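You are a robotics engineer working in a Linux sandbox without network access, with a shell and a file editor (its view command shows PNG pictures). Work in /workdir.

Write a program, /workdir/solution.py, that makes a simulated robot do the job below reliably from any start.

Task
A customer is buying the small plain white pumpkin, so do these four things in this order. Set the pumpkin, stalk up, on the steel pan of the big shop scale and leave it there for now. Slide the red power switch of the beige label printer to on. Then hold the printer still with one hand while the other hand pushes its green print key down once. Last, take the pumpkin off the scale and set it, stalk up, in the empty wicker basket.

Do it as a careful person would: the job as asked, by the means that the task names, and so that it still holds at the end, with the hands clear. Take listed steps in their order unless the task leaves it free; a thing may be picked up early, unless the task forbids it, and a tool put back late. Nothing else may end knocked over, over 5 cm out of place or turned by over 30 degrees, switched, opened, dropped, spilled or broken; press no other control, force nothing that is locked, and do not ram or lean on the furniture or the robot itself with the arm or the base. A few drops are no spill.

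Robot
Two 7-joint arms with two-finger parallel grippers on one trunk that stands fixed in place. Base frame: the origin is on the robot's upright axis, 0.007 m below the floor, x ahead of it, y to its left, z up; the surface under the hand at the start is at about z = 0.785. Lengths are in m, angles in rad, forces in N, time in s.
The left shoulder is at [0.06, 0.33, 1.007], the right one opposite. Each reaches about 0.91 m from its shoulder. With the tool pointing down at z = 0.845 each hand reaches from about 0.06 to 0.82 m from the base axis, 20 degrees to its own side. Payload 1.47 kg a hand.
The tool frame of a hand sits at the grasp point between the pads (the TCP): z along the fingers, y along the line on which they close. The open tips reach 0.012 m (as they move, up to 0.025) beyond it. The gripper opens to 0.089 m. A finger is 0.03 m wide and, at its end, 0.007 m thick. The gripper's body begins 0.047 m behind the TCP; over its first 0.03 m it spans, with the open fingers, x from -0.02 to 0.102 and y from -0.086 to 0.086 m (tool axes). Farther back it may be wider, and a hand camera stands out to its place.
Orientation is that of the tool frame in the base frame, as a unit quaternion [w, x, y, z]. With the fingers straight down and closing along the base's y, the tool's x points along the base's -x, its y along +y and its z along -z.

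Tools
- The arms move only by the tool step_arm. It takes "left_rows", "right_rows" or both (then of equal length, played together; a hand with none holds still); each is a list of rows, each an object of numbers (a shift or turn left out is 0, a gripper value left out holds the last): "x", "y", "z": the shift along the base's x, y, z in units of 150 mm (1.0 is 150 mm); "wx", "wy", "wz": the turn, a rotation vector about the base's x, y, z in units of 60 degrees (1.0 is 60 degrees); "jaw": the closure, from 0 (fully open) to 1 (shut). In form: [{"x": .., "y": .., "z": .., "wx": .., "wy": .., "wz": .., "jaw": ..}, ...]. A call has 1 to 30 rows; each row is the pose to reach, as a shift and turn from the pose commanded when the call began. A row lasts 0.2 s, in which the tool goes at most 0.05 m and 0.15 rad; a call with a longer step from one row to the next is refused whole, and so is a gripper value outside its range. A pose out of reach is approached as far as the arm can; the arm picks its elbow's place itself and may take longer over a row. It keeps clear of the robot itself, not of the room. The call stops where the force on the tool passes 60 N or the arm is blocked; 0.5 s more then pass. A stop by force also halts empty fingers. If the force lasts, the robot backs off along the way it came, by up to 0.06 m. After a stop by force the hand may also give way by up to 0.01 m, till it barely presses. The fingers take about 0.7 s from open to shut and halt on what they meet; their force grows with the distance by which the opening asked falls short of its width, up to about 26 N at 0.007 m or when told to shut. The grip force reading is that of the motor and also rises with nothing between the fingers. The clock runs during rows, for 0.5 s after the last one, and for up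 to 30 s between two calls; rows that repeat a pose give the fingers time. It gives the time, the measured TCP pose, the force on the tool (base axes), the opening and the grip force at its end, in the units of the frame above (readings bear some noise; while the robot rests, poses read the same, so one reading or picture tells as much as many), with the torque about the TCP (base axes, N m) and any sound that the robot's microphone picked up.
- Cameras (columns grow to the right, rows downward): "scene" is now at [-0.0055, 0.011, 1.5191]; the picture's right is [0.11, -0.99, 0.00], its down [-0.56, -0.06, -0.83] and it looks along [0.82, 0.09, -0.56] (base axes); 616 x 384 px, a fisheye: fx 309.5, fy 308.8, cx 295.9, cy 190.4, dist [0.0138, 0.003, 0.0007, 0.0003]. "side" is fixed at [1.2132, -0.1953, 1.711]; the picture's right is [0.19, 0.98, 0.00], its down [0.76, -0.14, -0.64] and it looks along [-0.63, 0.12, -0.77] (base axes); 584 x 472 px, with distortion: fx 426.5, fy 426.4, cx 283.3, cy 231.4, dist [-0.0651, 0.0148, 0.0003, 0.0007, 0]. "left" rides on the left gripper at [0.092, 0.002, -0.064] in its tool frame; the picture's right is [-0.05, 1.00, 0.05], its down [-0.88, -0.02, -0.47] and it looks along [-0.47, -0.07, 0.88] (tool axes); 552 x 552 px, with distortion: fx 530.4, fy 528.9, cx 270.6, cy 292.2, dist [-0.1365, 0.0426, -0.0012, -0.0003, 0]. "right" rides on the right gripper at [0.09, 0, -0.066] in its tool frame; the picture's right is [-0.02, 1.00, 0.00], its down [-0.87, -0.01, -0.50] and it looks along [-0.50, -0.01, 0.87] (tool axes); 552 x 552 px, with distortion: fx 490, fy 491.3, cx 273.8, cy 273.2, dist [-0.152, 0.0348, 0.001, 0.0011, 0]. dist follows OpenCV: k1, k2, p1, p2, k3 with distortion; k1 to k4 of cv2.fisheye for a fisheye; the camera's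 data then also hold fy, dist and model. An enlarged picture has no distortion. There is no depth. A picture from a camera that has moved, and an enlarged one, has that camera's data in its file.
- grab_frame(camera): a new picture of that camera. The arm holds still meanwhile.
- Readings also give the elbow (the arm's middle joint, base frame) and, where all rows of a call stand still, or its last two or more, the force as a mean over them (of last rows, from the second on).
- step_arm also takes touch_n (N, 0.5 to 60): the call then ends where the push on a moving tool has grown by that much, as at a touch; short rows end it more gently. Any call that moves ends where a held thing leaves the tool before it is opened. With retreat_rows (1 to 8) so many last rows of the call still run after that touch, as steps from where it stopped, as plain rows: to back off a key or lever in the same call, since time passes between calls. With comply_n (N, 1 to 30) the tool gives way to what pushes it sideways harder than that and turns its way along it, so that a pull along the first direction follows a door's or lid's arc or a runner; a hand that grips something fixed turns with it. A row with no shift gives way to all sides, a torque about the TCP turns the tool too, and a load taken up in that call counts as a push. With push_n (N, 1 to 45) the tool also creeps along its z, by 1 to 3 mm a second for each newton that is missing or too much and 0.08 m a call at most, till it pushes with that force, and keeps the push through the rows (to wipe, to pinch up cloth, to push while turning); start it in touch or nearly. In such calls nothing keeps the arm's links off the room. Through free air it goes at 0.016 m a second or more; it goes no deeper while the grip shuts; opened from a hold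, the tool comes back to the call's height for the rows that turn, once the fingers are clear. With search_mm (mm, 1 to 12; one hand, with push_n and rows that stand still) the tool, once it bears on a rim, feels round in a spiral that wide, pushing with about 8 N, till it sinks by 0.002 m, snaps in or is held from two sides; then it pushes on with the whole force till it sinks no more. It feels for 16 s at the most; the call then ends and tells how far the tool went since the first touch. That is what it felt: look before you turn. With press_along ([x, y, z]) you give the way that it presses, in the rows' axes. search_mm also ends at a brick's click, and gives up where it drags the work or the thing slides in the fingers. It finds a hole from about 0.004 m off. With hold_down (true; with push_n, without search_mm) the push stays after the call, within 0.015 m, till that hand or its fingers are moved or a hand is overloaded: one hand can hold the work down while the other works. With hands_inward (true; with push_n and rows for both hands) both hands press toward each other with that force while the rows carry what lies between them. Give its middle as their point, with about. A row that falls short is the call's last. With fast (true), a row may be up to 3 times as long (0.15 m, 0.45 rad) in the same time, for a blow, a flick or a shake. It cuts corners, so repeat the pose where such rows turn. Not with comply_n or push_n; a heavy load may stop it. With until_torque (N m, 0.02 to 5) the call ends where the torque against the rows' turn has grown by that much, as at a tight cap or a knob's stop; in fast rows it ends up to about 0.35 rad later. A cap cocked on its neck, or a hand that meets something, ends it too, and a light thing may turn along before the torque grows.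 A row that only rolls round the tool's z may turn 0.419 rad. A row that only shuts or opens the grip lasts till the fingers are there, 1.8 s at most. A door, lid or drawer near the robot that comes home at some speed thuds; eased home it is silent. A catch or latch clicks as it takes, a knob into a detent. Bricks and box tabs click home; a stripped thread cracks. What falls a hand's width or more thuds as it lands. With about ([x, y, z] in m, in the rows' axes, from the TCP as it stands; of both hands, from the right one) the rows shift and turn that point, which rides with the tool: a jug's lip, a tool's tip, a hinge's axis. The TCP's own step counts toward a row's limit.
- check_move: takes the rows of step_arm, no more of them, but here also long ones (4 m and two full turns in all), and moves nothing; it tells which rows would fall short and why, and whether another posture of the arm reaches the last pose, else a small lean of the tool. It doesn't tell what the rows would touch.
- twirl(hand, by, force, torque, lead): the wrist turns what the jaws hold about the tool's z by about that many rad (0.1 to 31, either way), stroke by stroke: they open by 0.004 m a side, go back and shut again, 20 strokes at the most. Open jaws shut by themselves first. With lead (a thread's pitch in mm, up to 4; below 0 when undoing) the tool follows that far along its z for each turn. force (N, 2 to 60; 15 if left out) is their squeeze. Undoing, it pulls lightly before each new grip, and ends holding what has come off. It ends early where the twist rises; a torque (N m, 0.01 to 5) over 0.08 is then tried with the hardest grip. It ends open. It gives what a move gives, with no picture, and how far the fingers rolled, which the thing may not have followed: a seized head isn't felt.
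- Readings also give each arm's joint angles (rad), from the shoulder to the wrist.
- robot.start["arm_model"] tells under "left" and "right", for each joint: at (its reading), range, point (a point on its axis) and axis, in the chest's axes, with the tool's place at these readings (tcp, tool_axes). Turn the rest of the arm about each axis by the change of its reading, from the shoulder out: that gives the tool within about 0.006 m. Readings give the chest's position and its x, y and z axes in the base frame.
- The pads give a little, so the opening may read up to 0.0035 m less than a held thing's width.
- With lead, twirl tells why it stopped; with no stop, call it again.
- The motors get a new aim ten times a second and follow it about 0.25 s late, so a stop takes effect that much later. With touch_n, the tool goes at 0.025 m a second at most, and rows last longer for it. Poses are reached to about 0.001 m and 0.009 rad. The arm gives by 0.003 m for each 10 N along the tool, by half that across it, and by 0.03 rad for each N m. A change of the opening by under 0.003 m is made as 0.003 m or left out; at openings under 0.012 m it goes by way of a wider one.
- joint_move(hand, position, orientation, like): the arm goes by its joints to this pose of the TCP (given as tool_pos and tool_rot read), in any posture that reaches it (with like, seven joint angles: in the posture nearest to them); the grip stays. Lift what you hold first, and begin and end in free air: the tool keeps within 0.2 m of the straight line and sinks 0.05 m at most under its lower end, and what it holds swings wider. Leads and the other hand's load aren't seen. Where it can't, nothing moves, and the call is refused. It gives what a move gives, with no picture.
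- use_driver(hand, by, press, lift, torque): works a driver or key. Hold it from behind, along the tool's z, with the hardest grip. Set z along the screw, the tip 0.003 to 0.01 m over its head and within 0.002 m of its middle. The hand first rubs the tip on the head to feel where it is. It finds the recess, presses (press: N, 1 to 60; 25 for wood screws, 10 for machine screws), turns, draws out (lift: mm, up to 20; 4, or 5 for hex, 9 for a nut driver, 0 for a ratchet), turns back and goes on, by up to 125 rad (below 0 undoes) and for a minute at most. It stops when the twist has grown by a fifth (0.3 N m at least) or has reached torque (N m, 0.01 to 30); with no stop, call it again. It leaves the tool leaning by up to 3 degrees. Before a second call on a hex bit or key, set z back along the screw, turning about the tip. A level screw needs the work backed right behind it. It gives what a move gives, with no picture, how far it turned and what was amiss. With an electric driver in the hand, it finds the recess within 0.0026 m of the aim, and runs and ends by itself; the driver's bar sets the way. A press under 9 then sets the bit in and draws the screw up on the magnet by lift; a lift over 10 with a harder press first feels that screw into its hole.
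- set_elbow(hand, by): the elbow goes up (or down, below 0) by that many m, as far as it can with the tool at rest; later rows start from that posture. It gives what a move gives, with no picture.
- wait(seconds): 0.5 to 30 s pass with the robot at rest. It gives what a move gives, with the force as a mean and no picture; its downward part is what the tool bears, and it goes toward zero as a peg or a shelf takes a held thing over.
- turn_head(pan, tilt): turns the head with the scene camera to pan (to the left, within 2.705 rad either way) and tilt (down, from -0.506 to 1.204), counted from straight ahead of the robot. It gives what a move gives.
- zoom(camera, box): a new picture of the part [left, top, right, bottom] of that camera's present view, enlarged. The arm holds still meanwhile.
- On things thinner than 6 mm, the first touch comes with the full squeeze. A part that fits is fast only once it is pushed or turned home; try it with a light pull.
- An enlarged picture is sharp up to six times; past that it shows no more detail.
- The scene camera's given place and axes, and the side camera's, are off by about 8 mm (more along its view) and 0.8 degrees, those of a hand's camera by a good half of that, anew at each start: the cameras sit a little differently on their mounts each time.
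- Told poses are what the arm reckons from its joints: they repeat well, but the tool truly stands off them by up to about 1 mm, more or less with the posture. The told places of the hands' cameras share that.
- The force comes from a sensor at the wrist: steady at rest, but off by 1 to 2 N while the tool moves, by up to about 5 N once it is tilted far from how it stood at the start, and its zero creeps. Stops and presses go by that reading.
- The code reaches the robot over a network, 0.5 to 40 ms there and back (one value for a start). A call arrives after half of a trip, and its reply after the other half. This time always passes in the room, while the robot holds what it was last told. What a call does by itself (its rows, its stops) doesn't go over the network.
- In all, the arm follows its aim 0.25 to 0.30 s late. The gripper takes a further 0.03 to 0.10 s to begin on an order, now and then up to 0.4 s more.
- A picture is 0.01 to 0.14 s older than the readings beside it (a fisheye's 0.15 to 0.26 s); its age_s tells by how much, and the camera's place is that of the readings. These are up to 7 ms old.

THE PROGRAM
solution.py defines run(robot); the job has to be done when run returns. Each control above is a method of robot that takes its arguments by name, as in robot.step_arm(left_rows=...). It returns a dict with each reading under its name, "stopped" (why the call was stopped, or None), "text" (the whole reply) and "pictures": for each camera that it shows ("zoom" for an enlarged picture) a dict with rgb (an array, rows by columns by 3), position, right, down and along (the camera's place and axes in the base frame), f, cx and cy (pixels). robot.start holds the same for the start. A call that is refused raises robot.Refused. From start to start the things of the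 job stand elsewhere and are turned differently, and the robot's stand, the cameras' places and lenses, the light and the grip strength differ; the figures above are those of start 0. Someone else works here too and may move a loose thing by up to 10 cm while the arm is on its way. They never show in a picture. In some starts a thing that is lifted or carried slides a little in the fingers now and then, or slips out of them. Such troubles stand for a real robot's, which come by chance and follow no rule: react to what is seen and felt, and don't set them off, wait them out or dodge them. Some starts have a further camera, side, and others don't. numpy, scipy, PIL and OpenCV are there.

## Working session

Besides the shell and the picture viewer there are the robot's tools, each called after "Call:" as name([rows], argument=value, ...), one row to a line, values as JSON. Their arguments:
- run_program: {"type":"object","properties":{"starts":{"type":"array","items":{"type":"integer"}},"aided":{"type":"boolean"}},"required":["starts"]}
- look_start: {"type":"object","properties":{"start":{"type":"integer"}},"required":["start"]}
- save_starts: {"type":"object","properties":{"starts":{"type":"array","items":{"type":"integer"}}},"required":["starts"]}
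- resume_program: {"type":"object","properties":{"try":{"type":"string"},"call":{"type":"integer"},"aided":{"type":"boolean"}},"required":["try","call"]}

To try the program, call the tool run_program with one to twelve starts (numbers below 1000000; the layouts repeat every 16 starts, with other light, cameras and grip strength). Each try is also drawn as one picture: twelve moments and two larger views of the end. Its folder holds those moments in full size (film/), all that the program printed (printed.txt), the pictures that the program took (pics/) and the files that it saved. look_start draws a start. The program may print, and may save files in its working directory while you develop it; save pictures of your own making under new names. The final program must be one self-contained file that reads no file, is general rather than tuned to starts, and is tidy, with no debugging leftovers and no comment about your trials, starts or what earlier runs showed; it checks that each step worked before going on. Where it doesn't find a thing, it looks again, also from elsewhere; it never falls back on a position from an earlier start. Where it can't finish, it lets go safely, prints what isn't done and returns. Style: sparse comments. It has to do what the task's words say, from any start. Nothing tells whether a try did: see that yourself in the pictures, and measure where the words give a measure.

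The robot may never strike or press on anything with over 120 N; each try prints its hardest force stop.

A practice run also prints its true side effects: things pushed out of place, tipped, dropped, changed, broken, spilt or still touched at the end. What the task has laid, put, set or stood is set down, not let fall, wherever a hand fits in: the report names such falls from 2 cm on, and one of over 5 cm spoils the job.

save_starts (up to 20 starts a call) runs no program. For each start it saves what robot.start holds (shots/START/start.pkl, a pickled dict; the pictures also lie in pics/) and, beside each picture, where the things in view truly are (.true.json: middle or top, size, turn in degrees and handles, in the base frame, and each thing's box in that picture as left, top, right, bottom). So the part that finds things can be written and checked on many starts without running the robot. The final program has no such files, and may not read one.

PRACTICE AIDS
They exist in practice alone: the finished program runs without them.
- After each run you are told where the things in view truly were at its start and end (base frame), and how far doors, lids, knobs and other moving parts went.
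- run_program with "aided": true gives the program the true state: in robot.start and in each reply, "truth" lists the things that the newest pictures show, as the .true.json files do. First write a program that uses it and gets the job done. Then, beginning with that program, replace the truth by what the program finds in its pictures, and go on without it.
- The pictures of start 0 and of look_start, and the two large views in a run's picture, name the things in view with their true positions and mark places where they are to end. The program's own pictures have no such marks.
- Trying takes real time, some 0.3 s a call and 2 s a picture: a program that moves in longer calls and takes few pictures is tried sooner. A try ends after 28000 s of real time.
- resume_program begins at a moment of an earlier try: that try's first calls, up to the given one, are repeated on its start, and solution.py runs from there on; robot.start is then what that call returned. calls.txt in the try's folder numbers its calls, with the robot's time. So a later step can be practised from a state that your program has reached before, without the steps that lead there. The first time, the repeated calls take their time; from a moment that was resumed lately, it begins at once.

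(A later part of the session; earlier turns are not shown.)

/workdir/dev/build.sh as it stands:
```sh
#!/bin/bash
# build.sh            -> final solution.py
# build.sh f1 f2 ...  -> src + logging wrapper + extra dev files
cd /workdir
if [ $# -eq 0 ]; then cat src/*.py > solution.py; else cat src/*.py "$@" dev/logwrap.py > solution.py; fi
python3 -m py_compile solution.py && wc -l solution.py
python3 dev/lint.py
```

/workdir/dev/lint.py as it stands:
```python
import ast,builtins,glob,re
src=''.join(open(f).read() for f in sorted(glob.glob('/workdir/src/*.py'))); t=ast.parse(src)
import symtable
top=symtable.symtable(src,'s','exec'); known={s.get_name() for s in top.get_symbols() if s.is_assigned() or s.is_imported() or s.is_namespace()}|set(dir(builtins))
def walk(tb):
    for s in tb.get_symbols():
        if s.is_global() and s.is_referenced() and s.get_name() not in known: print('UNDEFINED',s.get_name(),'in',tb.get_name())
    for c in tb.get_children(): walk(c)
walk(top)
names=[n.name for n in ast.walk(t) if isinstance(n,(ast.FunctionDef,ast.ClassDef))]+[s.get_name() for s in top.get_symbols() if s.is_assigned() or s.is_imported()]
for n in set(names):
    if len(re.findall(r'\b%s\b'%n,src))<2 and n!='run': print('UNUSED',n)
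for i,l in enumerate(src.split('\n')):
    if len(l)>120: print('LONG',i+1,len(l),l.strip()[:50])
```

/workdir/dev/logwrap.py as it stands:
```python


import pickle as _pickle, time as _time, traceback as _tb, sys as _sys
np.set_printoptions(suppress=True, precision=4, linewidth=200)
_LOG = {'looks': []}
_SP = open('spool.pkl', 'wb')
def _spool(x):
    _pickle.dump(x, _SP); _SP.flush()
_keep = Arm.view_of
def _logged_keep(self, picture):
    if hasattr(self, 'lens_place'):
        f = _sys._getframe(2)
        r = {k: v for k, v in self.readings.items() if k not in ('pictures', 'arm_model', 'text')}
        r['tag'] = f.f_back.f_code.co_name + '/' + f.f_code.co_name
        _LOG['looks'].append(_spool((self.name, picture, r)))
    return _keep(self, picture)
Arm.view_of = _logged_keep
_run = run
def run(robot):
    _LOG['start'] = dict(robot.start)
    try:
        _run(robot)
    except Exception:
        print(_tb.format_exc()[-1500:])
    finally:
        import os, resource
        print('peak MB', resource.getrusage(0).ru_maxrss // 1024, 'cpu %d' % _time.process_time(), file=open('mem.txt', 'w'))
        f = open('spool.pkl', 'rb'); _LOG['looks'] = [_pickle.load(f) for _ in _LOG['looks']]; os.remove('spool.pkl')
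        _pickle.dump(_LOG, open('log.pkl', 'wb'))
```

Call:
run_program(starts=[10022,783107,579352,34384,225052,219402,341305,486043,177602,763092,87681,840533])

```text
start 10022: the program ran to its end; ended at 564 s after 355 calls; force stops 0; side effects: none; picture: runs/046_start10022/film.png
truly, at the start (base frame, m): white pumpkin middle [0.275, -0.325, 0.815], turned -92.0 degrees; shop scale pan top [0.87, -0.114, 0.891], turned -96.0 degrees; power switch of the label printer middle [0.401, 0.128, 0.869], slid to 0.0 (shut 0.0, open 0.016); label printer middle [0.426, 0.068, 0.821], turned -112.0 degrees; print key middle [0.373, 0.057, 0.868], slid to -0.0 (shut 0.0, open 0.004); basket top [0.417, 0.455, 0.791], turned -92.0 degrees; lid of the label printer middle [0.476, 0.049, 0.865], turned to -0.0 degrees (shut 0.0, open 105.0)
truly, at the end (base frame, m): white pumpkin middle [0.438, 0.386, 0.823], turned -151.0 degrees; shop scale pan top [0.87, -0.114, 0.891], turned -96.0 degrees; power switch of the label printer middle [0.394, 0.111, 0.869], slid to 0.0164 (shut 0.0, open 0.016); label printer middle [0.426, 0.067, 0.821], turned -111.0 degrees; print key middle [0.372, 0.055, 0.868], slid to -0.0 (shut 0.0, open 0.004); basket top [0.417, 0.453, 0.791], turned -91.0 degrees
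truly, parts that move: power switch of the label printer slides from 0 (shut) to 16 (open) mm: 0 at the start, 0 to 16.4 on the way, 16.4 at the end; print key slides from 0 (shut) to 4 (open) mm: -0 at the start, -0 to 4.1 on the way, -0 at the end; lid of the label printer turns from 0 (shut) to 105 (open) degrees: -0 at the start, -0 to -0 on the way, -0 at the end; shop scale tare button slides from 0 (shut) to 2 (open) mm: -0 at the start, -0 to -0 on the way, -0 at the end; lid of the ink pad turns from 0 (shut) to 180 (open) degrees: 180 at the start, 180 to 180 on the way, 180 at the end
Done.

start 783107: the program ran to its end; ended at 447 s after 271 calls; force stops 0; side effects: none; picture: runs/046_start783107/film.png
truly, at the start (base frame, m): white pumpkin middle [0.333, -0.283, 0.744], turned -2.0 degrees; shop scale pan top [0.789, -0.222, 0.813], turned -92.0 degrees; power switch of the label printer middle [0.286, -0.118, 0.794], slid to -0.0 (shut 0.0, open 0.015); label printer middle [0.329, -0.16, 0.749], turned -89.0 degrees; print key middle [0.288, -0.189, 0.793], slid to -0.0 (shut 0.0, open 0.004); basket top [0.351, 0.297, 0.721], turned 88.0 degrees; lid of the label printer middle [0.379, -0.159, 0.79], turned to -0.0 degrees (shut 0.0, open 105.0); ink pad middle [0.526, 0.044, 0.721], turned -135.0 degrees; rubber stamp middle [0.538, 0.16, 0.751], turned -79.0 degrees; shop scale tare button middle [0.632, -0.273, 0.775], slid to -0.0 (shut 0.0, open 0.002); lid of the ink pad middle [0.574, -0.005, 0.716], turned to 179.9 degrees (shut 0.0, open 180.0); order card middle [0.533, -0.09, 0.714], turned -103.0 degrees; wicker basket middle [0.351, 0.297, 0.771], turned 88.0 degrees; full label roll middle [0.662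, 0.034, 0.742], turned -110.0 degrees
truly, at the end (base frame, m): white pumpkin middle [0.35, 0.322, 0.751], turned 164.0 degrees; shop scale pan top [0.789, -0.222, 0.813], turned -92.0 degrees; power switch of the label printer middle [0.285, -0.136, 0.794], slid to 0.0152 (shut 0.0, open 0.015); label printer middle [0.328, -0.162, 0.749], turned -88.0 degrees; print key middle [0.287, -0.192, 0.793], slid to -0.0 (shut 0.0, open 0.004); basket top [0.351, 0.297, 0.721], turned 88.0 degrees; lid middle [0.561, 0.597, 0.815], turned -95.0 degrees
truly, parts that move: power switch of the label printer slides from 0 (shut) to 15 (open) mm: -0 at the start, -0 to 15.2 on the way, 15.2 at the end; print key slides from 0 (shut) to 4 (open) mm: -0 at the start, -0 to 3.8 on the way, -0 at the end; lid of the label printer turns from 0 (shut) to 105 (open) degrees: -0 at the start, -0 to -0 on the way, -0 at the end; shop scale tare button slides from 0 (shut) to 2 (open) mm: -0 at the start, -0 to -0 on the way, -0 at the end; lid of the ink pad turns from 0 (shut) to 180 (open) degrees: 179.9 at the start, 179.9 to 179.9 on the way, 179.9 at the end
Done.

start 579352: the program ran to its end; ended at 430 s after 268 calls; force stops 0; side effects: none; picture: runs/046_start579352/film.png
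truly, at the start (base frame, m): white pumpkin middle [0.325, -0.16, 0.755], turned -4.0 degrees; shop scale pan top [0.825, -0.07, 0.825], turned -84.0 degrees; power switch of the label printer middle [0.363, -0.007, 0.805], slid to 0.0 (shut 0.0, open 0.015); label printer middle [0.319, 0.035, 0.761], turned 91.0 degrees; print key middle [0.361, 0.065, 0.804], slid to -0.0 (shut 0.0, open 0.004); basket top [0.329, 0.312, 0.733], turned 96.0 degrees; wicker basket middle [0.329, 0.312, 0.782], turned 96.0 degrees; rubber stamp middle [0.521, 0.267, 0.762], turned -26.0 degrees; lid of the label printer middle [0.269, 0.034, 0.801], turned to -0.0 degrees (shut 0.0, open 105.0); ink pad middle [0.542, 0.162, 0.732], turned -86.0 degrees; sponge middle [0.546, 0.357, 0.741]; lid of the ink pad middle [0.611, 0.167, 0.727], turned to 180.0 degrees (shut 0.0, open 180.0); onion squash middle [0.517, -0.369, 0.787], turned -41.0 degrees; order card middle [0.552, 0.026, 0.725], turned -95.0 degrees; shop scale tare button middle [0.676, -0.143, 0.786], slid to -0.0 (shut 0.0, open 0.002); enamel mug middle [0.577, 0.481, 0.763], turned -34.0 degrees
truly, at the end (base frame, m): white pumpkin middle [0.331, 0.313, 0.763], turned -33.0 degrees; shop scale pan top [0.825, -0.07, 0.825], turned -84.0 degrees; power switch of the label printer middle [0.362, 0.009, 0.805], slid to 0.0152 (shut 0.0, open 0.015); label printer middle [0.319, 0.035, 0.761], turned 91.0 degrees; print key middle [0.361, 0.065, 0.804], slid to -0.0 (shut 0.0, open 0.004); basket top [0.329, 0.312, 0.733], turned 96.0 degrees; lid middle [0.581, 0.715, 0.826], turned -82.0 degrees
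truly, parts that move: power switch of the label printer slides from 0 (shut) to 15 (open) mm: 0 at the start, 0 to 15.2 on the way, 15.2 at the end; print key slides from 0 (shut) to 4 (open) mm: -0 at the start, -0 to 3.8 on the way, -0 at the end; lid of the label printer turns from 0 (shut) to 105 (open) degrees: -0 at the start, -0 to -0 on the way, -0 at the end; lid of the ink pad turns from 0 (shut) to 180 (open) degrees: 180 at the start, 180 to 180 on the way, 180 at the end; shop scale tare button slides from 0 (shut) to 2 (open) mm: -0 at the start, -0 to -0 on the way, -0 at the end
Done.

start 34384: the program ran to its end; ended at 463 s after 292 calls; force stops 0; side effects: none; picture: runs/046_start34384/film.png
truly, at the start (base frame, m): white pumpkin middle [0.413, -0.329, 0.818], turned -29.0 degrees; shop scale pan top [0.831, -0.178, 0.893], turned -90.0 degrees; power switch of the label printer middle [0.428, -0.141, 0.872], slid to 0.0 (shut 0.0, open 0.016); label printer middle [0.38, -0.098, 0.824], turned 93.0 degrees; print key middle [0.423, -0.065, 0.871], slid to -0.0 (shut 0.0, open 0.004); basket top [0.335, 0.287, 0.794], turned 90.0 degrees; lid of the label printer middle [0.326, -0.101, 0.867], turned to -0.0 degrees (shut 0.0, open 105.0); wicker basket middle [0.335, 0.287, 0.847], turned 90.0 degrees
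truly, at the end (base frame, m): white pumpkin middle [0.31, 0.289, 0.826], turned -35.0 degrees; shop scale pan top [0.831, -0.178, 0.893], turned -90.0 degrees; power switch of the label printer middle [0.427, -0.122, 0.872], slid to 0.0164 (shut 0.0, open 0.016); label printer middle [0.379, -0.096, 0.824], turned 94.0 degrees; print key middle [0.423, -0.062, 0.871], slid to -0.0 (shut 0.0, open 0.004); basket top [0.335, 0.287, 0.794], turned 90.0 degrees; acorn squash middle [0.396, -0.552, 0.837], turned -54.0 degrees; lid middle [0.605, 0.661, 0.894], turned -90.0 degrees
truly, parts that move: power switch of the label printer slides from 0 (shut) to 16 (open) mm: 0 at the start, 0 to 16.4 on the way, 16.4 at the end; print key slides from 0 (shut) to 4 (open) mm: -0 at the start, -0 to 4.1 on the way, -0 at the end; lid of the label printer turns from 0 (shut) to 105 (open) degrees: -0 at the start, -0 to -0 on the way, -0 at the end; shop scale tare button slides from 0 (shut) to 2 (open) mm: -0 at the start, -0 to -0 on the way, -0 at the end; lid of the ink pad turns from 0 (shut) to 180 (open) degrees: 180 at the start, 180 to 180 on the way, 180 at the end
Done.

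start 225052: the program ran to its end; ended at 428 s after 268 calls; force stops 0; side effects: none; picture: runs/046_start225052/film.png
truly, at the start (base frame, m): white pumpkin middle [0.497, -0.185, 0.74], turned -99.0 degrees; shop scale pan top [0.833, -0.112, 0.809], turned -84.0 degrees; power switch of the label printer middle [0.298, 0.005, 0.79], slid to 0.0 (shut 0.0, open 0.015); label printer middle [0.355, -0.01, 0.746], turned -60.0 degrees; print key middle [0.333, -0.056, 0.789], slid to -0.0 (shut 0.0, open 0.004); basket top [0.349, 0.305, 0.718], turned -84.0 degrees; lid of the label printer middle [0.398, 0.014, 0.785], turned to -0.0 degrees (shut 0.0, open 105.0); rubber stamp middle [0.528, 0.212, 0.747], turned -19.0 degrees; wicker basket middle [0.349, 0.305, 0.767], turned -84.0 degrees; ink pad middle [0.588, 0.114, 0.717], turned -116.0 degrees; order card middle [0.563, -0.018, 0.711], turned -95.0 degrees; lid of the ink pad middle [0.65, 0.084, 0.712], turned to 180.0 degrees (shut 0.0, open 180.0); sponge middle [0.637, 0.319, 0.726]; full label roll middle [0.725, 0.152, 0.739], turned -87.0 degrees; shop scale tare button middle [0.686, -0.184, 0.771], slid to -0.0 (shut 0.0, open 0.002); enamel mug middle [0.581, 0.436, 0.748], turned 17.0 degrees
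truly, at the end (base frame, m): white pumpkin middle [0.346, 0.307, 0.747], turned 67.0 degrees; shop scale pan top [0.833, -0.112, 0.809], turned -84.0 degrees; power switch of the label printer middle [0.306, -0.013, 0.79], slid to 0.015 (shut 0.0, open 0.015); label printer middle [0.356, -0.014, 0.746], turned -58.0 degrees; print key middle [0.336, -0.06, 0.789], slid to -0.0 (shut 0.0, open 0.004); basket top [0.349, 0.304, 0.718], turned -84.0 degrees; lid middle [0.585, 0.648, 0.81], turned -139.0 degrees
truly, parts that move: power switch of the label printer slides from 0 (shut) to 15 (open) mm: 0 at the start, 0 to 15 on the way, 15 at the end; print key slides from 0 (shut) to 4 (open) mm: -0 at the start, -0 to 3.8 on the way, -0 at the end; lid of the label printer turns from 0 (shut) to 105 (open) degrees: -0 at the start, -0 to -0 on the way, -0 at the end; lid of the ink pad turns from 0 (shut) to 180 (open) degrees: 180 at the start, 180 to 180 on the way, 180 at the end; shop scale tare button slides from 0 (shut) to 2 (open) mm: -0 at the start, -0 to -0 on the way, -0 at the end
Done.

start 219402: the program ran to its end; ended at 477 s after 291 calls; force stops 0; side effects: none; picture: runs/046_start219402/film.png
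truly, at the start (base frame, m): white pumpkin middle [0.485, -0.306, 0.728], turned -55.0 degrees; shop scale pan top [0.831, -0.132, 0.796], turned -86.0 degrees; power switch of the label printer middle [0.359, -0.1, 0.777], slid to 0.0 (shut 0.0, open 0.015); label printer middle [0.41, -0.129, 0.733], turned -75.0 degrees; print key middle [0.377, -0.167, 0.776], slid to -0.0 (shut 0.0, open 0.004); basket top [0.369, 0.297, 0.706], turned -86.0 degrees; lid of the label printer middle [0.457, -0.117, 0.773], turned to -0.0 degrees (shut 0.0, open 105.0); ink pad middle [0.562, 0.097, 0.705], turned -119.0 degrees; rubber stamp middle [0.53, 0.267, 0.735], turned -71.0 degrees; wicker basket middle [0.369, 0.297, 0.754], turned -86.0 degrees; lid of the ink pad middle [0.621, 0.065, 0.7], turned to 180.0 degrees (shut 0.0, open 180.0); order card middle [0.568, -0.029, 0.699], turned -97.0 degrees; full label roll middle [0.7, 0.112, 0.727], turned -62.0 degrees; sponge middle [0.627, 0.261, 0.714]; enamel mug middle [0.592, 0.393, 0.736], turned -41.0 degrees
truly, at the end (base frame, m): white pumpkin middle [0.371, 0.299, 0.735], turned -40.0 degrees; shop scale pan top [0.831, -0.132, 0.796], turned -86.0 degrees; power switch of the label printer middle [0.359, -0.12, 0.777], slid to 0.0149 (shut 0.0, open 0.015); label printer middle [0.407, -0.133, 0.734], turned -72.0 degrees; print key middle [0.376, -0.172, 0.776], slid to -0.0 (shut 0.0, open 0.004); basket top [0.369, 0.298, 0.706], turned -86.0 degrees; onion squash middle [0.39, 0.616, 0.759], turned 114.0 degrees; lid middle [0.561, 0.625, 0.797], turned -52.0 degrees
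truly, parts that move: power switch of the label printer slides from 0 (shut) to 15 (open) mm: 0 at the start, 0 to 14.9 on the way, 14.9 at the end; print key slides from 0 (shut) to 4 (open) mm: -0 at the start, -0 to 3.7 on the way, -0 at the end; lid of the label printer turns from 0 (shut) to 105 (open) degrees: -0 at the start, -0 to -0 on the way, -0 at the end; lid of the ink pad turns from 0 (shut) to 180 (open) degrees: 180 at the start, 180 to 180 on the way, 180 at the end; shop scale tare button slides from 0 (shut) to 2 (open) mm: -0 at the start, -0 to -0 on the way, -0 at the end
Done.

start 341305: the program ran to its end; ended at 977 s after 560 calls; force stops 0; side effects: none; picture: runs/046_start341305/film.png
truly, at the start (base frame, m): white pumpkin middle [0.408, -0.143, 0.84], turned -166.0 degrees; shop scale pan top [0.834, -0.017, 0.918], turned -93.0 degrees; power switch of the label printer middle [0.269, 0.068, 0.896], slid to 0.0 (shut 0.0, open 0.017); label printer middle [0.284, 0.133, 0.846], turned 32.0 degrees; print key middle [0.336, 0.11, 0.895], slid to -0.0 (shut 0.0, open 0.004); basket top [0.37, 0.529, 0.815], turned -93.0 degrees; lid of the label printer middle [0.255, 0.18, 0.891], turned to -0.0 degrees (shut 0.0, open 105.0)
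truly, at the end (base frame, m): white pumpkin middle [0.336, 0.501, 0.848], turned 103.0 degrees; shop scale pan top [0.834, -0.017, 0.918], turned -93.0 degrees; power switch of the label printer middle [0.283, 0.077, 0.896], slid to 0.0169 (shut 0.0, open 0.017); label printer middle [0.284, 0.133, 0.846], turned 32.0 degrees; print key middle [0.336, 0.11, 0.895], slid to -0.0 (shut 0.0, open 0.004); basket top [0.37, 0.529, 0.815], turned -93.0 degrees; wicker basket middle [0.37, 0.529, 0.87], turned -93.0 degrees
truly, parts that move: power switch of the label printer slides from 0 (shut) to 17 (open) mm: 0 at the start, 0 to 16.9 on the way, 16.9 at the end; print key slides from 0 (shut) to 4 (open) mm: -0 at the start, -0 to 4.2 on the way, -0 at the end; lid of the label printer turns from 0 (shut) to 105 (open) degrees: -0 at the start, -0 to -0 on the way, -0 at the end; shop scale tare button slides from 0 (shut) to 2 (open) mm: -0 at the start, -0 to -0 on the way, -0 at the end; lid of the ink pad turns from 0 (shut) to 180 (open) degrees: 180 at the start, 180 to 180 on the way, 180 at the end
Done.

start 486043: the program ran to its end; ended at 377 s after 237 calls; force stops 0; side effects: none; picture: runs/046_start486043/film.png
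truly, at the start (base frame, m): white pumpkin middle [0.317, -0.251, 0.776], turned 125.0 degrees; shop scale pan top [0.825, -0.246, 0.848], turned -97.0 degrees; power switch of the label printer middle [0.363, 0.05, 0.828], slid to -0.0 (shut 0.0, open 0.016); label printer middle [0.412, 0.012, 0.782], turned -82.0 degrees; print key middle [0.373, -0.023, 0.827], slid to -0.0 (shut 0.0, open 0.004); basket top [0.434, 0.288, 0.753], turned -97.0 degrees; lid of the label printer middle [0.462, 0.02, 0.823], turned to -0.0 degrees (shut 0.0, open 105.0); wicker basket middle [0.434, 0.288, 0.804], turned -97.0 degrees; rubber stamp middle [0.587, 0.176, 0.784], turned -65.0 degrees
truly, at the end (base frame, m): white pumpkin middle [0.432, 0.287, 0.784], turned 156.0 degrees; shop scale pan top [0.825, -0.246, 0.848], turned -97.0 degrees; power switch of the label printer middle [0.364, 0.033, 0.828], slid to 0.0156 (shut 0.0, open 0.016); label printer middle [0.411, 0.011, 0.782], turned -81.0 degrees; print key middle [0.373, -0.024, 0.827], slid to -0.0 (shut 0.0, open 0.004); basket top [0.434, 0.288, 0.753], turned -97.0 degrees; acorn squash middle [0.409, 0.621, 0.794], turned -52.0 degrees; funnel middle [0.437, -0.497, 0.806], turned -83.0 degrees
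truly, parts that move: power switch of the label printer slides from 0 (shut) to 16 (open) mm: -0 at the start, -0 to 15.6 on the way, 15.6 at the end; print key slides from 0 (shut) to 4 (open) mm: -0 at the start, -0 to 3.9 on the way, -0 at the end; lid of the label printer turns from 0 (shut) to 105 (open) degrees: -0 at the start, -0 to -0 on the way, -0 at the end; shop scale tare button slides from 0 (shut) to 2 (open) mm: -0 at the start, -0 to -0 on the way, -0 at the end; lid of the ink pad turns from 0 (shut) to 180 (open) degrees: 180 at the start, 180 to 180 on the way, 180 at the end
Done.

start 177602: the program ran to its end; ended at 417 s after 262 calls; force stops 0; side effects: none; picture: runs/046_start177602/film.png
truly, at the start (base frame, m): white pumpkin middle [0.458, -0.196, 0.754], turned 92.0 degrees; shop scale pan top [0.777, -0.153, 0.825], turned -89.0 degrees; power switch of the label printer middle [0.235, -0.104, 0.805], slid to 0.0 (shut 0.0, open 0.015); label printer middle [0.275, -0.15, 0.76], turned -94.0 degrees; print key middle [0.23, -0.176, 0.804], slid to -0.0 (shut 0.0, open 0.004); basket top [0.287, 0.234, 0.731], turned -92.0 degrees; onion squash middle [0.497, -0.414, 0.786], turned -94.0 degrees; lid of the label printer middle [0.325, -0.153, 0.801], turned to -0.0 degrees (shut 0.0, open 105.0); shop scale tare button middle [0.62, -0.214, 0.785], slid to -0.0 (shut 0.0, open 0.002); wicker basket middle [0.287, 0.234, 0.781], turned -92.0 degrees
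truly, at the end (base frame, m): white pumpkin middle [0.287, 0.237, 0.762], turned -131.0 degrees; shop scale pan top [0.777, -0.153, 0.825], turned -89.0 degrees; power switch of the label printer middle [0.232, -0.123, 0.805], slid to 0.0154 (shut 0.0, open 0.015); label printer middle [0.274, -0.153, 0.76], turned -92.0 degrees; print key middle [0.23, -0.18, 0.804], slid to -0.0 (shut 0.0, open 0.004); basket top [0.287, 0.234, 0.731], turned -92.0 degrees; lid middle [0.558, 0.634, 0.826], turned -89.0 degrees; seed tub middle [0.558, 0.634, 0.775], turned -89.0 degrees
truly, parts that move: power switch of the label printer slides from 0 (shut) to 15 (open) mm: 0 at the start, 0 to 15.4 on the way, 15.4 at the end; print key slides from 0 (shut) to 4 (open) mm: -0 at the start, -0 to 3.9 on the way, -0 at the end; lid of the label printer turns from 0 (shut) to 105 (open) degrees: -0 at the start, -0 to -0 on the way, -0 at the end; shop scale tare button slides from 0 (shut) to 2 (open) mm: -0 at the start, -0 to -0 on the way, -0 at the end; lid of the ink pad turns from 0 (shut) to 180 (open) degrees: 180 at the start, 180 to 180 on the way, 180 at the end
Done.

start 763092: the program ran to its end; ended at 394 s after 244 calls; force stops 0; side effects: none; picture: runs/046_start763092/film.png
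truly, at the start (base frame, m): white pumpkin middle [0.439, -0.296, 0.741], turned -26.0 degrees; shop scale pan top [0.795, -0.1, 0.809], turned -94.0 degrees; power switch of the label printer middle [0.332, 0.096, 0.79], slid to 0.0 (shut 0.0, open 0.015); label printer middle [0.375, 0.057, 0.746], turned -87.0 degrees; print key middle [0.335, 0.027, 0.789], slid to -0.0 (shut 0.0, open 0.004); basket top [0.396, 0.387, 0.719], turned -94.0 degrees; lid of the label printer middle [0.423, 0.059, 0.786], turned to -0.0 degrees (shut 0.0, open 105.0); rubber stamp middle [0.567, 0.281, 0.748], turned -13.0 degrees; ink pad middle [0.561, 0.156, 0.718], turned -102.0 degrees; wicker basket middle [0.396, 0.387, 0.767], turned -94.0 degrees; order card middle [0.549, 0.037, 0.712], turned -105.0 degrees; flask cup middle [0.525, -0.439, 0.926], turned -140.0 degrees; lid of the ink pad middle [0.627, 0.141, 0.713], turned to 180.0 degrees (shut 0.0, open 180.0)
truly, at the end (base frame, m): white pumpkin middle [0.393, 0.358, 0.748], turned -23.0 degrees; shop scale pan top [0.795, -0.1, 0.809], turned -94.0 degrees; power switch of the label printer middle [0.332, 0.081, 0.79], slid to 0.0148 (shut 0.0, open 0.015); label printer middle [0.375, 0.056, 0.746], turned -87.0 degrees; print key middle [0.335, 0.027, 0.789], slid to -0.0 (shut 0.0, open 0.004); basket top [0.396, 0.387, 0.719], turned -94.0 degrees; flask cup middle [0.525, -0.439, 0.926], turned -140.0 degrees; funnel middle [0.343, -0.473, 0.769], turned 66.0 degrees; vacuum flask middle [0.525, -0.439, 0.829], turned -140.0 degrees
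truly, parts that move: power switch of the label printer slides from 0 (shut) to 15 (open) mm: 0 at the start, 0 to 14.8 on the way, 14.8 at the end; print key slides from 0 (shut) to 4 (open) mm: -0 at the start, -0 to 3.7 on the way, -0 at the end; lid of the label printer turns from 0 (shut) to 105 (open) degrees: -0 at the start, -0 to -0 on the way, -0 at the end; lid of the ink pad turns from 0 (shut) to 180 (open) degrees: 180 at the start, 180 to 180 on the way, 180 at the end; shop scale tare button slides from 0 (shut) to 2 (open) mm: -0 at the start, -0 to -0 on the way, -0 at the end
Done.

start 87681: the program ran to its end; ended at 456 s after 271 calls; force stops 0; side effects: none; picture: runs/046_start87681/film.png
truly, at the start (base frame, m): white pumpkin middle [0.515, -0.358, 0.741], turned -121.0 degrees; shop scale pan top [0.84, -0.03, 0.81], turned -84.0 degrees; power switch of the label printer middle [0.432, 0.083, 0.791], slid to -0.0 (shut 0.0, open 0.015); label printer middle [0.375, 0.1, 0.747], turned 119.0 degrees; print key middle [0.398, 0.145, 0.79], slid to -0.0 (shut 0.0, open 0.004); basket top [0.334, 0.401, 0.719], turned -84.0 degrees; lid of the label printer middle [0.332, 0.076, 0.787], turned to -0.0 degrees (shut 0.0, open 105.0); flask cup middle [0.477, -0.521, 0.929], turned 104.0 degrees; wicker basket middle [0.334, 0.401, 0.768], turned -84.0 degrees
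truly, at the end (base frame, m): white pumpkin middle [0.334, 0.399, 0.749], turned -31.0 degrees; shop scale pan top [0.84, -0.03, 0.81], turned -84.0 degrees; power switch of the label printer middle [0.425, 0.098, 0.791], slid to 0.015 (shut 0.0, open 0.015); label printer middle [0.375, 0.101, 0.747], turned 120.0 degrees; print key middle [0.397, 0.146, 0.79], slid to -0.0 (shut 0.0, open 0.004); basket top [0.334, 0.401, 0.719], turned -84.0 degrees; flask cup middle [0.477, -0.521, 0.929], turned 104.0 degrees; vacuum flask middle [0.477, -0.521, 0.83], turned 104.0 degrees; lid middle [0.584, 0.715, 0.811], turned -31.0 degrees
truly, parts that move: power switch of the label printer slides from 0 (shut) to 15 (open) mm: -0 at the start, -0 to 15 on the way, 15 at the end; print key slides from 0 (shut) to 4 (open) mm: -0 at the start, -0 to 3.8 on the way, -0 at the end; lid of the label printer turns from 0 (shut) to 105 (open) degrees: -0 at the start, -0 to -0 on the way, -0 at the end; shop scale tare button slides from 0 (shut) to 2 (open) mm: -0 at the start, -0 to -0 on the way, -0 at the end; lid of the ink pad turns from 0 (shut) to 180 (open) degrees: 180 at the start, 180 to 180 on the way, 180 at the end
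Done.

start 840533: the program ran to its end; ended at 460 s after 290 calls; force stops 0; side effects: none; picture: runs/046_start840533/film.png
truly, at the start (base frame, m): white pumpkin middle [0.57, -0.172, 0.748], turned 150.0 degrees; shop scale pan top [0.845, -0.082, 0.817], turned -85.0 degrees; power switch of the label printer middle [0.403, -0.035, 0.798], slid to -0.0 (shut 0.0, open 0.015); label printer middle [0.351, -0.062, 0.754], turned 163.0 degrees; print key middle [0.336, -0.014, 0.797], slid to -0.0 (shut 0.0, open 0.004); basket top [0.338, 0.381, 0.727], turned -90.0 degrees; lid of the label printer middle [0.336, -0.109, 0.794], turned to -0.0 degrees (shut 0.0, open 105.0); onion squash middle [0.592, -0.383, 0.78], turned 71.0 degrees; shop scale tare button middle [0.697, -0.152, 0.779], slid to -0.0 (shut 0.0, open 0.002); ink pad middle [0.536, 0.152, 0.726], turned -85.0 degrees; rubber stamp middle [0.528, 0.29, 0.756], turned -61.0 degrees; order card middle [0.577, 0.015, 0.719], turned -96.0 degrees; wicker basket middle [0.338, 0.381, 0.775], turned -90.0 degrees
truly, at the end (base frame, m): white pumpkin middle [0.331, 0.38, 0.756], turned 141.0 degrees; shop scale pan top [0.845, -0.082, 0.817], turned -85.0 degrees; power switch of the label printer middle [0.387, -0.029, 0.798], slid to 0.015 (shut 0.0, open 0.015); label printer middle [0.349, -0.062, 0.754], turned 163.0 degrees; print key middle [0.334, -0.014, 0.797], slid to -0.0 (shut 0.0, open 0.004); basket top [0.338, 0.381, 0.727], turned -90.0 degrees; lid middle [0.577, 0.689, 0.819], turned -78.0 degrees
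truly, parts that move: power switch of the label printer slides from 0 (shut) to 15 (open) mm: -0 at the start, -0 to 15 on the way, 15 at the end; print key slides from 0 (shut) to 4 (open) mm: -0 at the start, -0 to 3.7 on the way, -0 at the end; lid of the label printer turns from 0 (shut) to 105 (open) degrees: -0 at the start, -0 to -0 on the way, -0 at the end; shop scale tare button slides from 0 (shut) to 2 (open) mm: -0 at the start, -0 to -0 on the way, -0 at the end; lid of the ink pad turns from 0 (shut) to 180 (open) degrees: 180 at the start, 180 to 180 on the way, 180 at the end
Done.
```

View /workdir/runs/046_start341305/film.png

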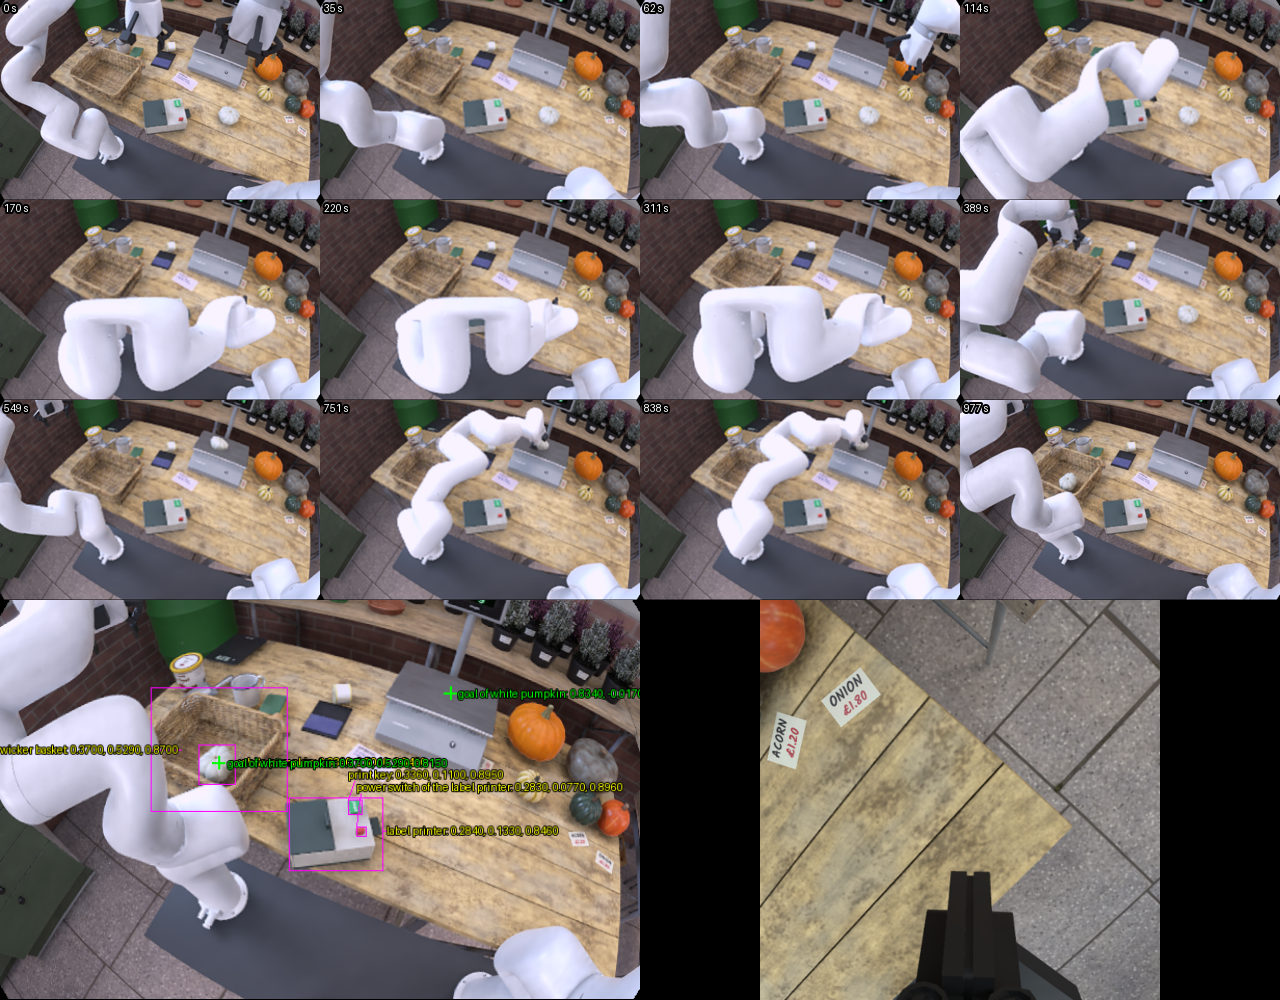

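View /workdir/runs/046_start10022/film.png

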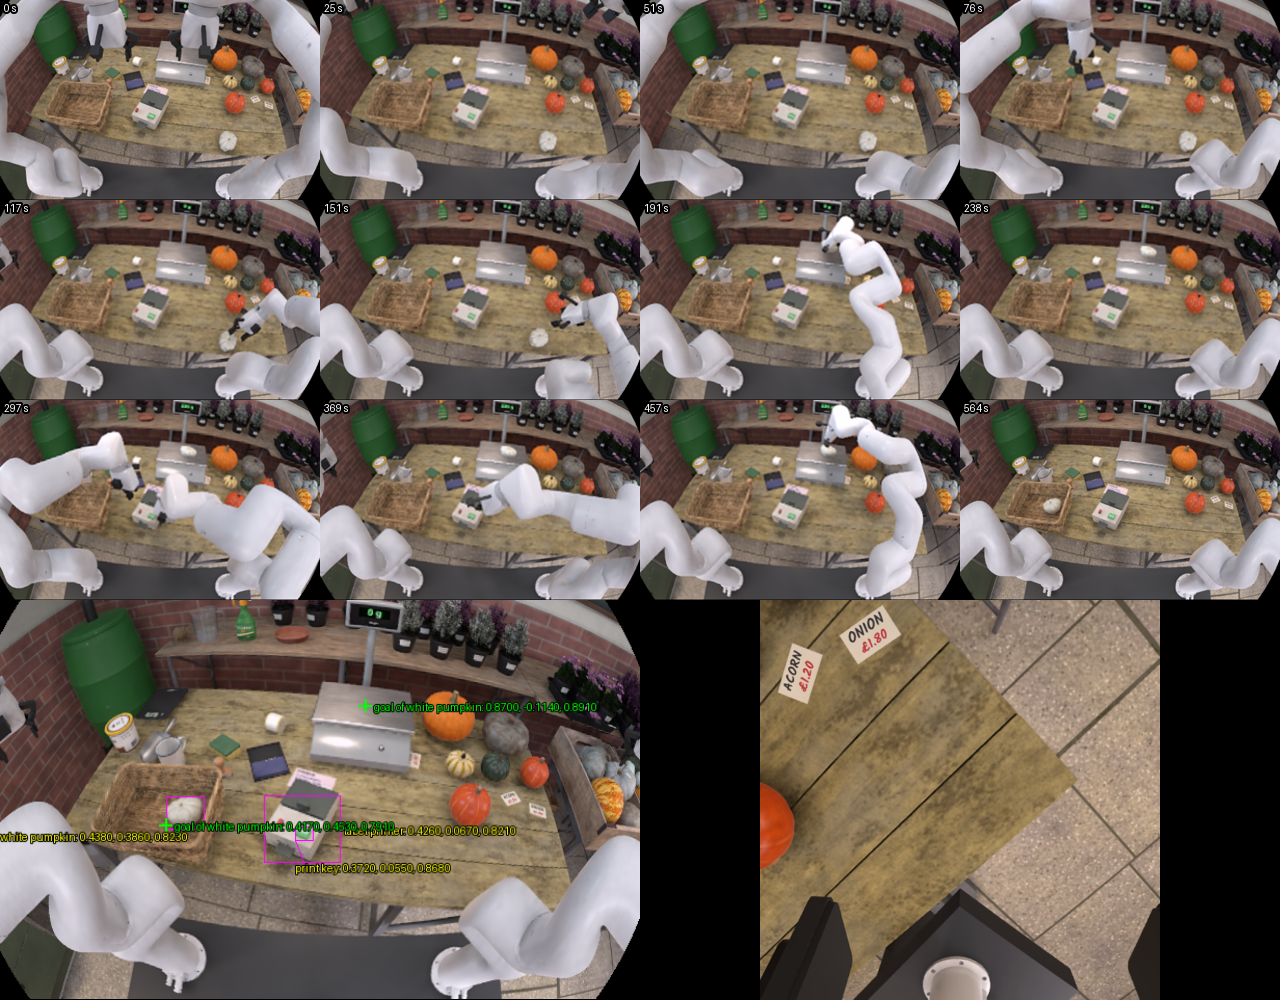

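```bash
cd /workdir && ls runs/046_start341305 runs/046_start341305/film; ls runs/046_start341305/pics | wc -l; sed -n '1,12p;60,75p' runs/046_start341305/calls.txt | cut -c1-260
```

```text
runs/046_start341305:
calls.txt
film
film.png
pics
printed.txt
solution.py

runs/046_start341305/film:
00_0s.png
01_35s.png
02_62s.png
03_114s.png
04_170s.png
05_220s.png
06_311s.png
07_389s.png
08_549s.png
09_751s.png
10_838s.png
11_977s.png
110
1 1.0 s step_arm
2 1.7 s step_arm
3 5.7 s joint_move
4 6.7 s step_arm
5 7.4 s step_arm
6 11.5 s joint_move
7 12.2 s step_arm
8 13.2 s wait
9 13.2 s grab_frame
10 14.8 s step_arm
11 15.8 s wait
12 15.8 s grab_frame
60 73.7 s grab_frame
61 77.7 s joint_move
62 78.7 s wait
63 78.7 s grab_frame
64 81.2 s joint_move
65 98.6 s step_arm
66 99.3 s step_arm
67 100.3 s wait
68 100.3 s grab_frame
69 107.1 s step_arm
70 107.8 s step_arm
71 113.8 s step_arm
72 116.5 s step_arm
73 118.4 s step_arm
74 119.7 s step_arm
75 124.8 s step_arm
```

```bash
cd /workdir && cp solution.py dev/final_046.py && dev/build.sh dev/trace.py && ls runs/046_start341305/pics | tr '\n' ' '
```

```text
1679 solution.py
000_left.json 000_left.png 000_right.json 000_right.png 000_scene.json 000_scene.png 000_side.json 000_side.png 011_right.json 011_right.png 014_right.json 014_right.png 018_right.json 018_right.png 021_right.json 021_right.png 025_right.json 025_right.png 028_right.json 028_right.png 032_right.json 032_right.png 036_left.json 036_left.png 040_left.json 040_left.png 043_left.json 043_left.png 047_left.json 047_left.png 050_left.json 050_left.png 054_left.json 054_left.png 057_left.json 057_left.png 063_right.json 063_right.png 067_right.json 067_right.png 072_left.json 072_left.png 076_left.json 076_left.png 082_right.json 082_right.png 105_left.json 105_left.png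 132_left.json 132_left.png 146_left.json 146_left.png 172_left.json 172_left.png 189_left.json 189_left.png 215_left.json 215_left.png 231_left.json 231_left.png 256_left.json 256_left.png 272_left.json 272_left.png 297_left.json 297_left.png 305_left.json 305_left.png 333_left.json 333_left.png 343_left.json 343_left.png 350_left.json 350_left.png 361_left.json 361_left.png 368_left.json 368_left.png 377_right.json 377_right.png 405_left.json 405_left.png 409_left.json 409_left.png 418_right.json 418_right.png 430_left.json 430_left.png 460_left.json 460_left.png 468_left.json 468_left.png 488_left.json 488_left.png 496_left.json 496_left.png 516_left.json 516_left.png 524_left.json 524_left.png 544_left.json 544_left.png 552_left.json 552_left.png 572_left.json 572_left.png 580_left.json 580_left.png 609_left.json 609_left.png 
```

Call:
run_program(starts=[341305,10022,34384,219402,840533])

```text
start 341305: the program ran to its end; ended at 1059 s after 611 calls; force stops 0; side effects: none; picture: runs/047_start341305/film.png
truly, at the start (base frame, m): white pumpkin middle [0.408, -0.143, 0.84], turned -166.0 degrees; shop scale pan top [0.834, -0.017, 0.918], turned -93.0 degrees; power switch of the label printer middle [0.269, 0.068, 0.896], slid to 0.0 (shut 0.0, open 0.017); label printer middle [0.284, 0.133, 0.846], turned 32.0 degrees; print key middle [0.336, 0.11, 0.895], slid to -0.0 (shut 0.0, open 0.004); basket top [0.37, 0.529, 0.815], turned -93.0 degrees; lid of the label printer middle [0.255, 0.18, 0.891], turned to -0.0 degrees (shut 0.0, open 105.0)
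truly, at the end (base frame, m): white pumpkin middle [0.365, 0.531, 0.848], turned 125.0 degrees; shop scale pan top [0.834, -0.017, 0.918], turned -93.0 degrees; power switch of the label printer middle [0.283, 0.077, 0.896], slid to 0.0169 (shut 0.0, open 0.017); label printer middle [0.284, 0.133, 0.846], turned 32.0 degrees; print key middle [0.336, 0.11, 0.895], slid to -0.0 (shut 0.0, open 0.004); basket top [0.37, 0.529, 0.815], turned -93.0 degrees; wicker basket middle [0.37, 0.529, 0.87], turned -93.0 degrees
truly, parts that move: power switch of the label printer slides from 0 (shut) to 17 (open) mm: 0 at the start, 0 to 16.9 on the way, 16.9 at the end; print key slides from 0 (shut) to 4 (open) mm: -0 at the start, -0 to 4.2 on the way, -0 at the end; lid of the label printer turns from 0 (shut) to 105 (open) degrees: -0 at the start, -0 to -0 on the way, -0 at the end; shop scale tare button slides from 0 (shut) to 2 (open) mm: -0 at the start, -0 to -0 on the way, -0 at the end; lid of the ink pad turns from 0 (shut) to 180 (open) degrees: 180 at the start, 180 to 180 on the way, 180 at the end
Done.

start 10022: the program ran to its end; ended at 618 s after 381 calls; force stops 0; side effects: none; picture: runs/047_start10022/film.png
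truly, at the start (base frame, m): white pumpkin middle [0.275, -0.325, 0.815], turned -92.0 degrees; shop scale pan top [0.87, -0.114, 0.891], turned -96.0 degrees; power switch of the label printer middle [0.401, 0.128, 0.869], slid to 0.0 (shut 0.0, open 0.016); label printer middle [0.426, 0.068, 0.821], turned -112.0 degrees; print key middle [0.373, 0.057, 0.868], slid to -0.0 (shut 0.0, open 0.004); basket top [0.417, 0.455, 0.791], turned -92.0 degrees; lid of the label printer middle [0.476, 0.049, 0.865], turned to -0.0 degrees (shut 0.0, open 105.0)
truly, at the end (base frame, m): white pumpkin middle [0.438, 0.39, 0.823], turned -157.0 degrees; shop scale pan top [0.87, -0.114, 0.891], turned -96.0 degrees; power switch of the label printer middle [0.392, 0.11, 0.869], slid to 0.0164 (shut 0.0, open 0.016); label printer middle [0.425, 0.066, 0.821], turned -111.0 degrees; print key middle [0.371, 0.053, 0.868], slid to -0.0 (shut 0.0, open 0.004); basket top [0.417, 0.455, 0.791], turned -92.0 degrees; wicker basket middle [0.417, 0.455, 0.845], turned -92.0 degrees
truly, parts that move: power switch of the label printer slides from 0 (shut) to 16 (open) mm: 0 at the start, 0 to 16.4 on the way, 16.4 at the end; print key slides from 0 (shut) to 4 (open) mm: -0 at the start, -0 to 4.1 on the way, -0 at the end; lid of the label printer turns from 0 (shut) to 105 (open) degrees: -0 at the start, -0 to -0 on the way, -0 at the end; shop scale tare button slides from 0 (shut) to 2 (open) mm: -0 at the start, -0 to -0 on the way, -0 at the end; lid of the ink pad turns from 0 (shut) to 180 (open) degrees: 180 at the start, 180 to 180 on the way, 180 at the end
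Done.

start 34384: the program ran to its end; ended at 450 s after 282 calls; force stops 0; side effects: none; picture: runs/047_start34384/film.png
truly, at the start (base frame, m): white pumpkin middle [0.413, -0.329, 0.818], turned -29.0 degrees; shop scale pan top [0.831, -0.178, 0.893], turned -90.0 degrees; power switch of the label printer middle [0.428, -0.141, 0.872], slid to 0.0 (shut 0.0, open 0.016); label printer middle [0.38, -0.098, 0.824], turned 93.0 degrees; print key middle [0.423, -0.065, 0.871], slid to -0.0 (shut 0.0, open 0.004); basket top [0.335, 0.287, 0.794], turned 90.0 degrees; lid of the label printer middle [0.326, -0.101, 0.867], turned to -0.0 degrees (shut 0.0, open 105.0); wicker basket middle [0.335, 0.287, 0.847], turned 90.0 degrees
truly, at the end (base frame, m): white pumpkin middle [0.309, 0.29, 0.826], turned -19.0 degrees; shop scale pan top [0.831, -0.178, 0.893], turned -90.0 degrees; power switch of the label printer middle [0.427, -0.123, 0.872], slid to 0.0164 (shut 0.0, open 0.016); label printer middle [0.38, -0.097, 0.824], turned 94.0 degrees; print key middle [0.423, -0.063, 0.871], slid to -0.0 (shut 0.0, open 0.004); basket top [0.335, 0.287, 0.794], turned 90.0 degrees; acorn squash middle [0.396, -0.552, 0.837], turned -54.0 degrees; lid middle [0.605, 0.661, 0.894], turned -90.0 degrees
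truly, parts that move: power switch of the label printer slides from 0 (shut) to 16 (open) mm: 0 at the start, 0 to 16.4 on the way, 16.4 at the end; print key slides from 0 (shut) to 4 (open) mm: -0 at the start, -0 to 4.1 on the way, -0 at the end; lid of the label printer turns from 0 (shut) to 105 (open) degrees: -0 at the start, -0 to -0 on the way, -0 at the end; shop scale tare button slides from 0 (shut) to 2 (open) mm: -0 at the start, -0 to -0 on the way, -0 at the end; lid of the ink pad turns from 0 (shut) to 180 (open) degrees: 180 at the start, 180 to 180 on the way, 180 at the end
Done.

start 219402: the program ran to its end; ended at 478 s after 284 calls; force stops 0; side effects: none; picture: runs/047_start219402/film.png
truly, at the start (base frame, m): white pumpkin middle [0.485, -0.306, 0.728], turned -55.0 degrees; shop scale pan top [0.831, -0.132, 0.796], turned -86.0 degrees; power switch of the label printer middle [0.359, -0.1, 0.777], slid to 0.0 (shut 0.0, open 0.015); label printer middle [0.41, -0.129, 0.733], turned -75.0 degrees; print key middle [0.377, -0.167, 0.776], slid to -0.0 (shut 0.0, open 0.004); basket top [0.369, 0.297, 0.706], turned -86.0 degrees; lid of the label printer middle [0.457, -0.117, 0.773], turned to -0.0 degrees (shut 0.0, open 105.0); ink pad middle [0.562, 0.097, 0.705], turned -119.0 degrees; rubber stamp middle [0.53, 0.267, 0.735], turned -71.0 degrees; wicker basket middle [0.369, 0.297, 0.754], turned -86.0 degrees; lid of the ink pad middle [0.621, 0.065, 0.7], turned to 180.0 degrees (shut 0.0, open 180.0); order card middle [0.568, -0.029, 0.699], turned -97.0 degrees; full label roll middle [0.7, 0.112, 0.727], turned -62.0 degrees; sponge middle [0.627, 0.261, 0.714]; enamel mug middle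 [0.592, 0.393, 0.736], turned -41.0 degrees
truly, at the end (base frame, m): white pumpkin middle [0.371, 0.299, 0.735], turned -39.0 degrees; shop scale pan top [0.831, -0.132, 0.796], turned -86.0 degrees; power switch of the label printer middle [0.36, -0.12, 0.777], slid to 0.0149 (shut 0.0, open 0.015); label printer middle [0.408, -0.134, 0.734], turned -73.0 degrees; print key middle [0.377, -0.173, 0.776], slid to -0.0 (shut 0.0, open 0.004); basket top [0.369, 0.298, 0.706], turned -86.0 degrees; onion squash middle [0.39, 0.616, 0.759], turned 114.0 degrees; lid middle [0.561, 0.625, 0.797], turned -52.0 degrees
truly, parts that move: power switch of the label printer slides from 0 (shut) to 15 (open) mm: 0 at the start, 0 to 14.9 on the way, 14.9 at the end; print key slides from 0 (shut) to 4 (open) mm: -0 at the start, -0 to 3.7 on the way, -0 at the end; lid of the label printer turns from 0 (shut) to 105 (open) degrees: -0 at the start, -0 to -0 on the way, -0 at the end; lid of the ink pad turns from 0 (shut) to 180 (open) degrees: 180 at the start, 180 to 180 on the way, 180 at the end; shop scale tare button slides from 0 (shut) to 2 (open) mm: -0 at the start, -0 to -0 on the way, -0 at the end
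Done.

start 840533: the program ran to its end; ended at 414 s after 260 calls; force stops 0; side effects: none; picture: runs/047_start840533/film.png
truly, at the start (base frame, m): white pumpkin middle [0.57, -0.172, 0.748], turned 150.0 degrees; shop scale pan top [0.845, -0.082, 0.817], turned -85.0 degrees; power switch of the label printer middle [0.403, -0.035, 0.798], slid to -0.0 (shut 0.0, open 0.015); label printer middle [0.351, -0.062, 0.754], turned 163.0 degrees; print key middle [0.336, -0.014, 0.797], slid to -0.0 (shut 0.0, open 0.004); basket top [0.338, 0.381, 0.727], turned -90.0 degrees; lid of the label printer middle [0.336, -0.109, 0.794], turned to -0.0 degrees (shut 0.0, open 105.0); onion squash middle [0.592, -0.383, 0.78], turned 71.0 degrees; shop scale tare button middle [0.697, -0.152, 0.779], slid to -0.0 (shut 0.0, open 0.002); ink pad middle [0.536, 0.152, 0.726], turned -85.0 degrees; rubber stamp middle [0.528, 0.29, 0.756], turned -61.0 degrees; order card middle [0.577, 0.015, 0.719], turned -96.0 degrees; wicker basket middle [0.338, 0.381, 0.775], turned -90.0 degrees
truly, at the end (base frame, m): white pumpkin middle [0.332, 0.38, 0.756], turned 138.0 degrees; shop scale pan top [0.845, -0.082, 0.817], turned -85.0 degrees; power switch of the label printer middle [0.386, -0.029, 0.798], slid to 0.015 (shut 0.0, open 0.015); label printer middle [0.348, -0.061, 0.754], turned 164.0 degrees; print key middle [0.333, -0.013, 0.797], slid to -0.0 (shut 0.0, open 0.004); basket top [0.338, 0.381, 0.727], turned -90.0 degrees; lid middle [0.577, 0.689, 0.819], turned -78.0 degrees
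truly, parts that move: power switch of the label printer slides from 0 (shut) to 15 (open) mm: -0 at the start, -0 to 15 on the way, 15 at the end; print key slides from 0 (shut) to 4 (open) mm: -0 at the start, -0 to 3.7 on the way, -0 at the end; lid of the label printer turns from 0 (shut) to 105 (open) degrees: -0 at the start, -0 to -0 on the way, -0 at the end; shop scale tare button slides from 0 (shut) to 2 (open) mm: -0 at the start, -0 to -0 on the way, -0 at the end; lid of the ink pad turns from 0 (shut) to 180 (open) degrees: 180 at the start, 180 to 180 on the way, 180 at the end
Done.
```

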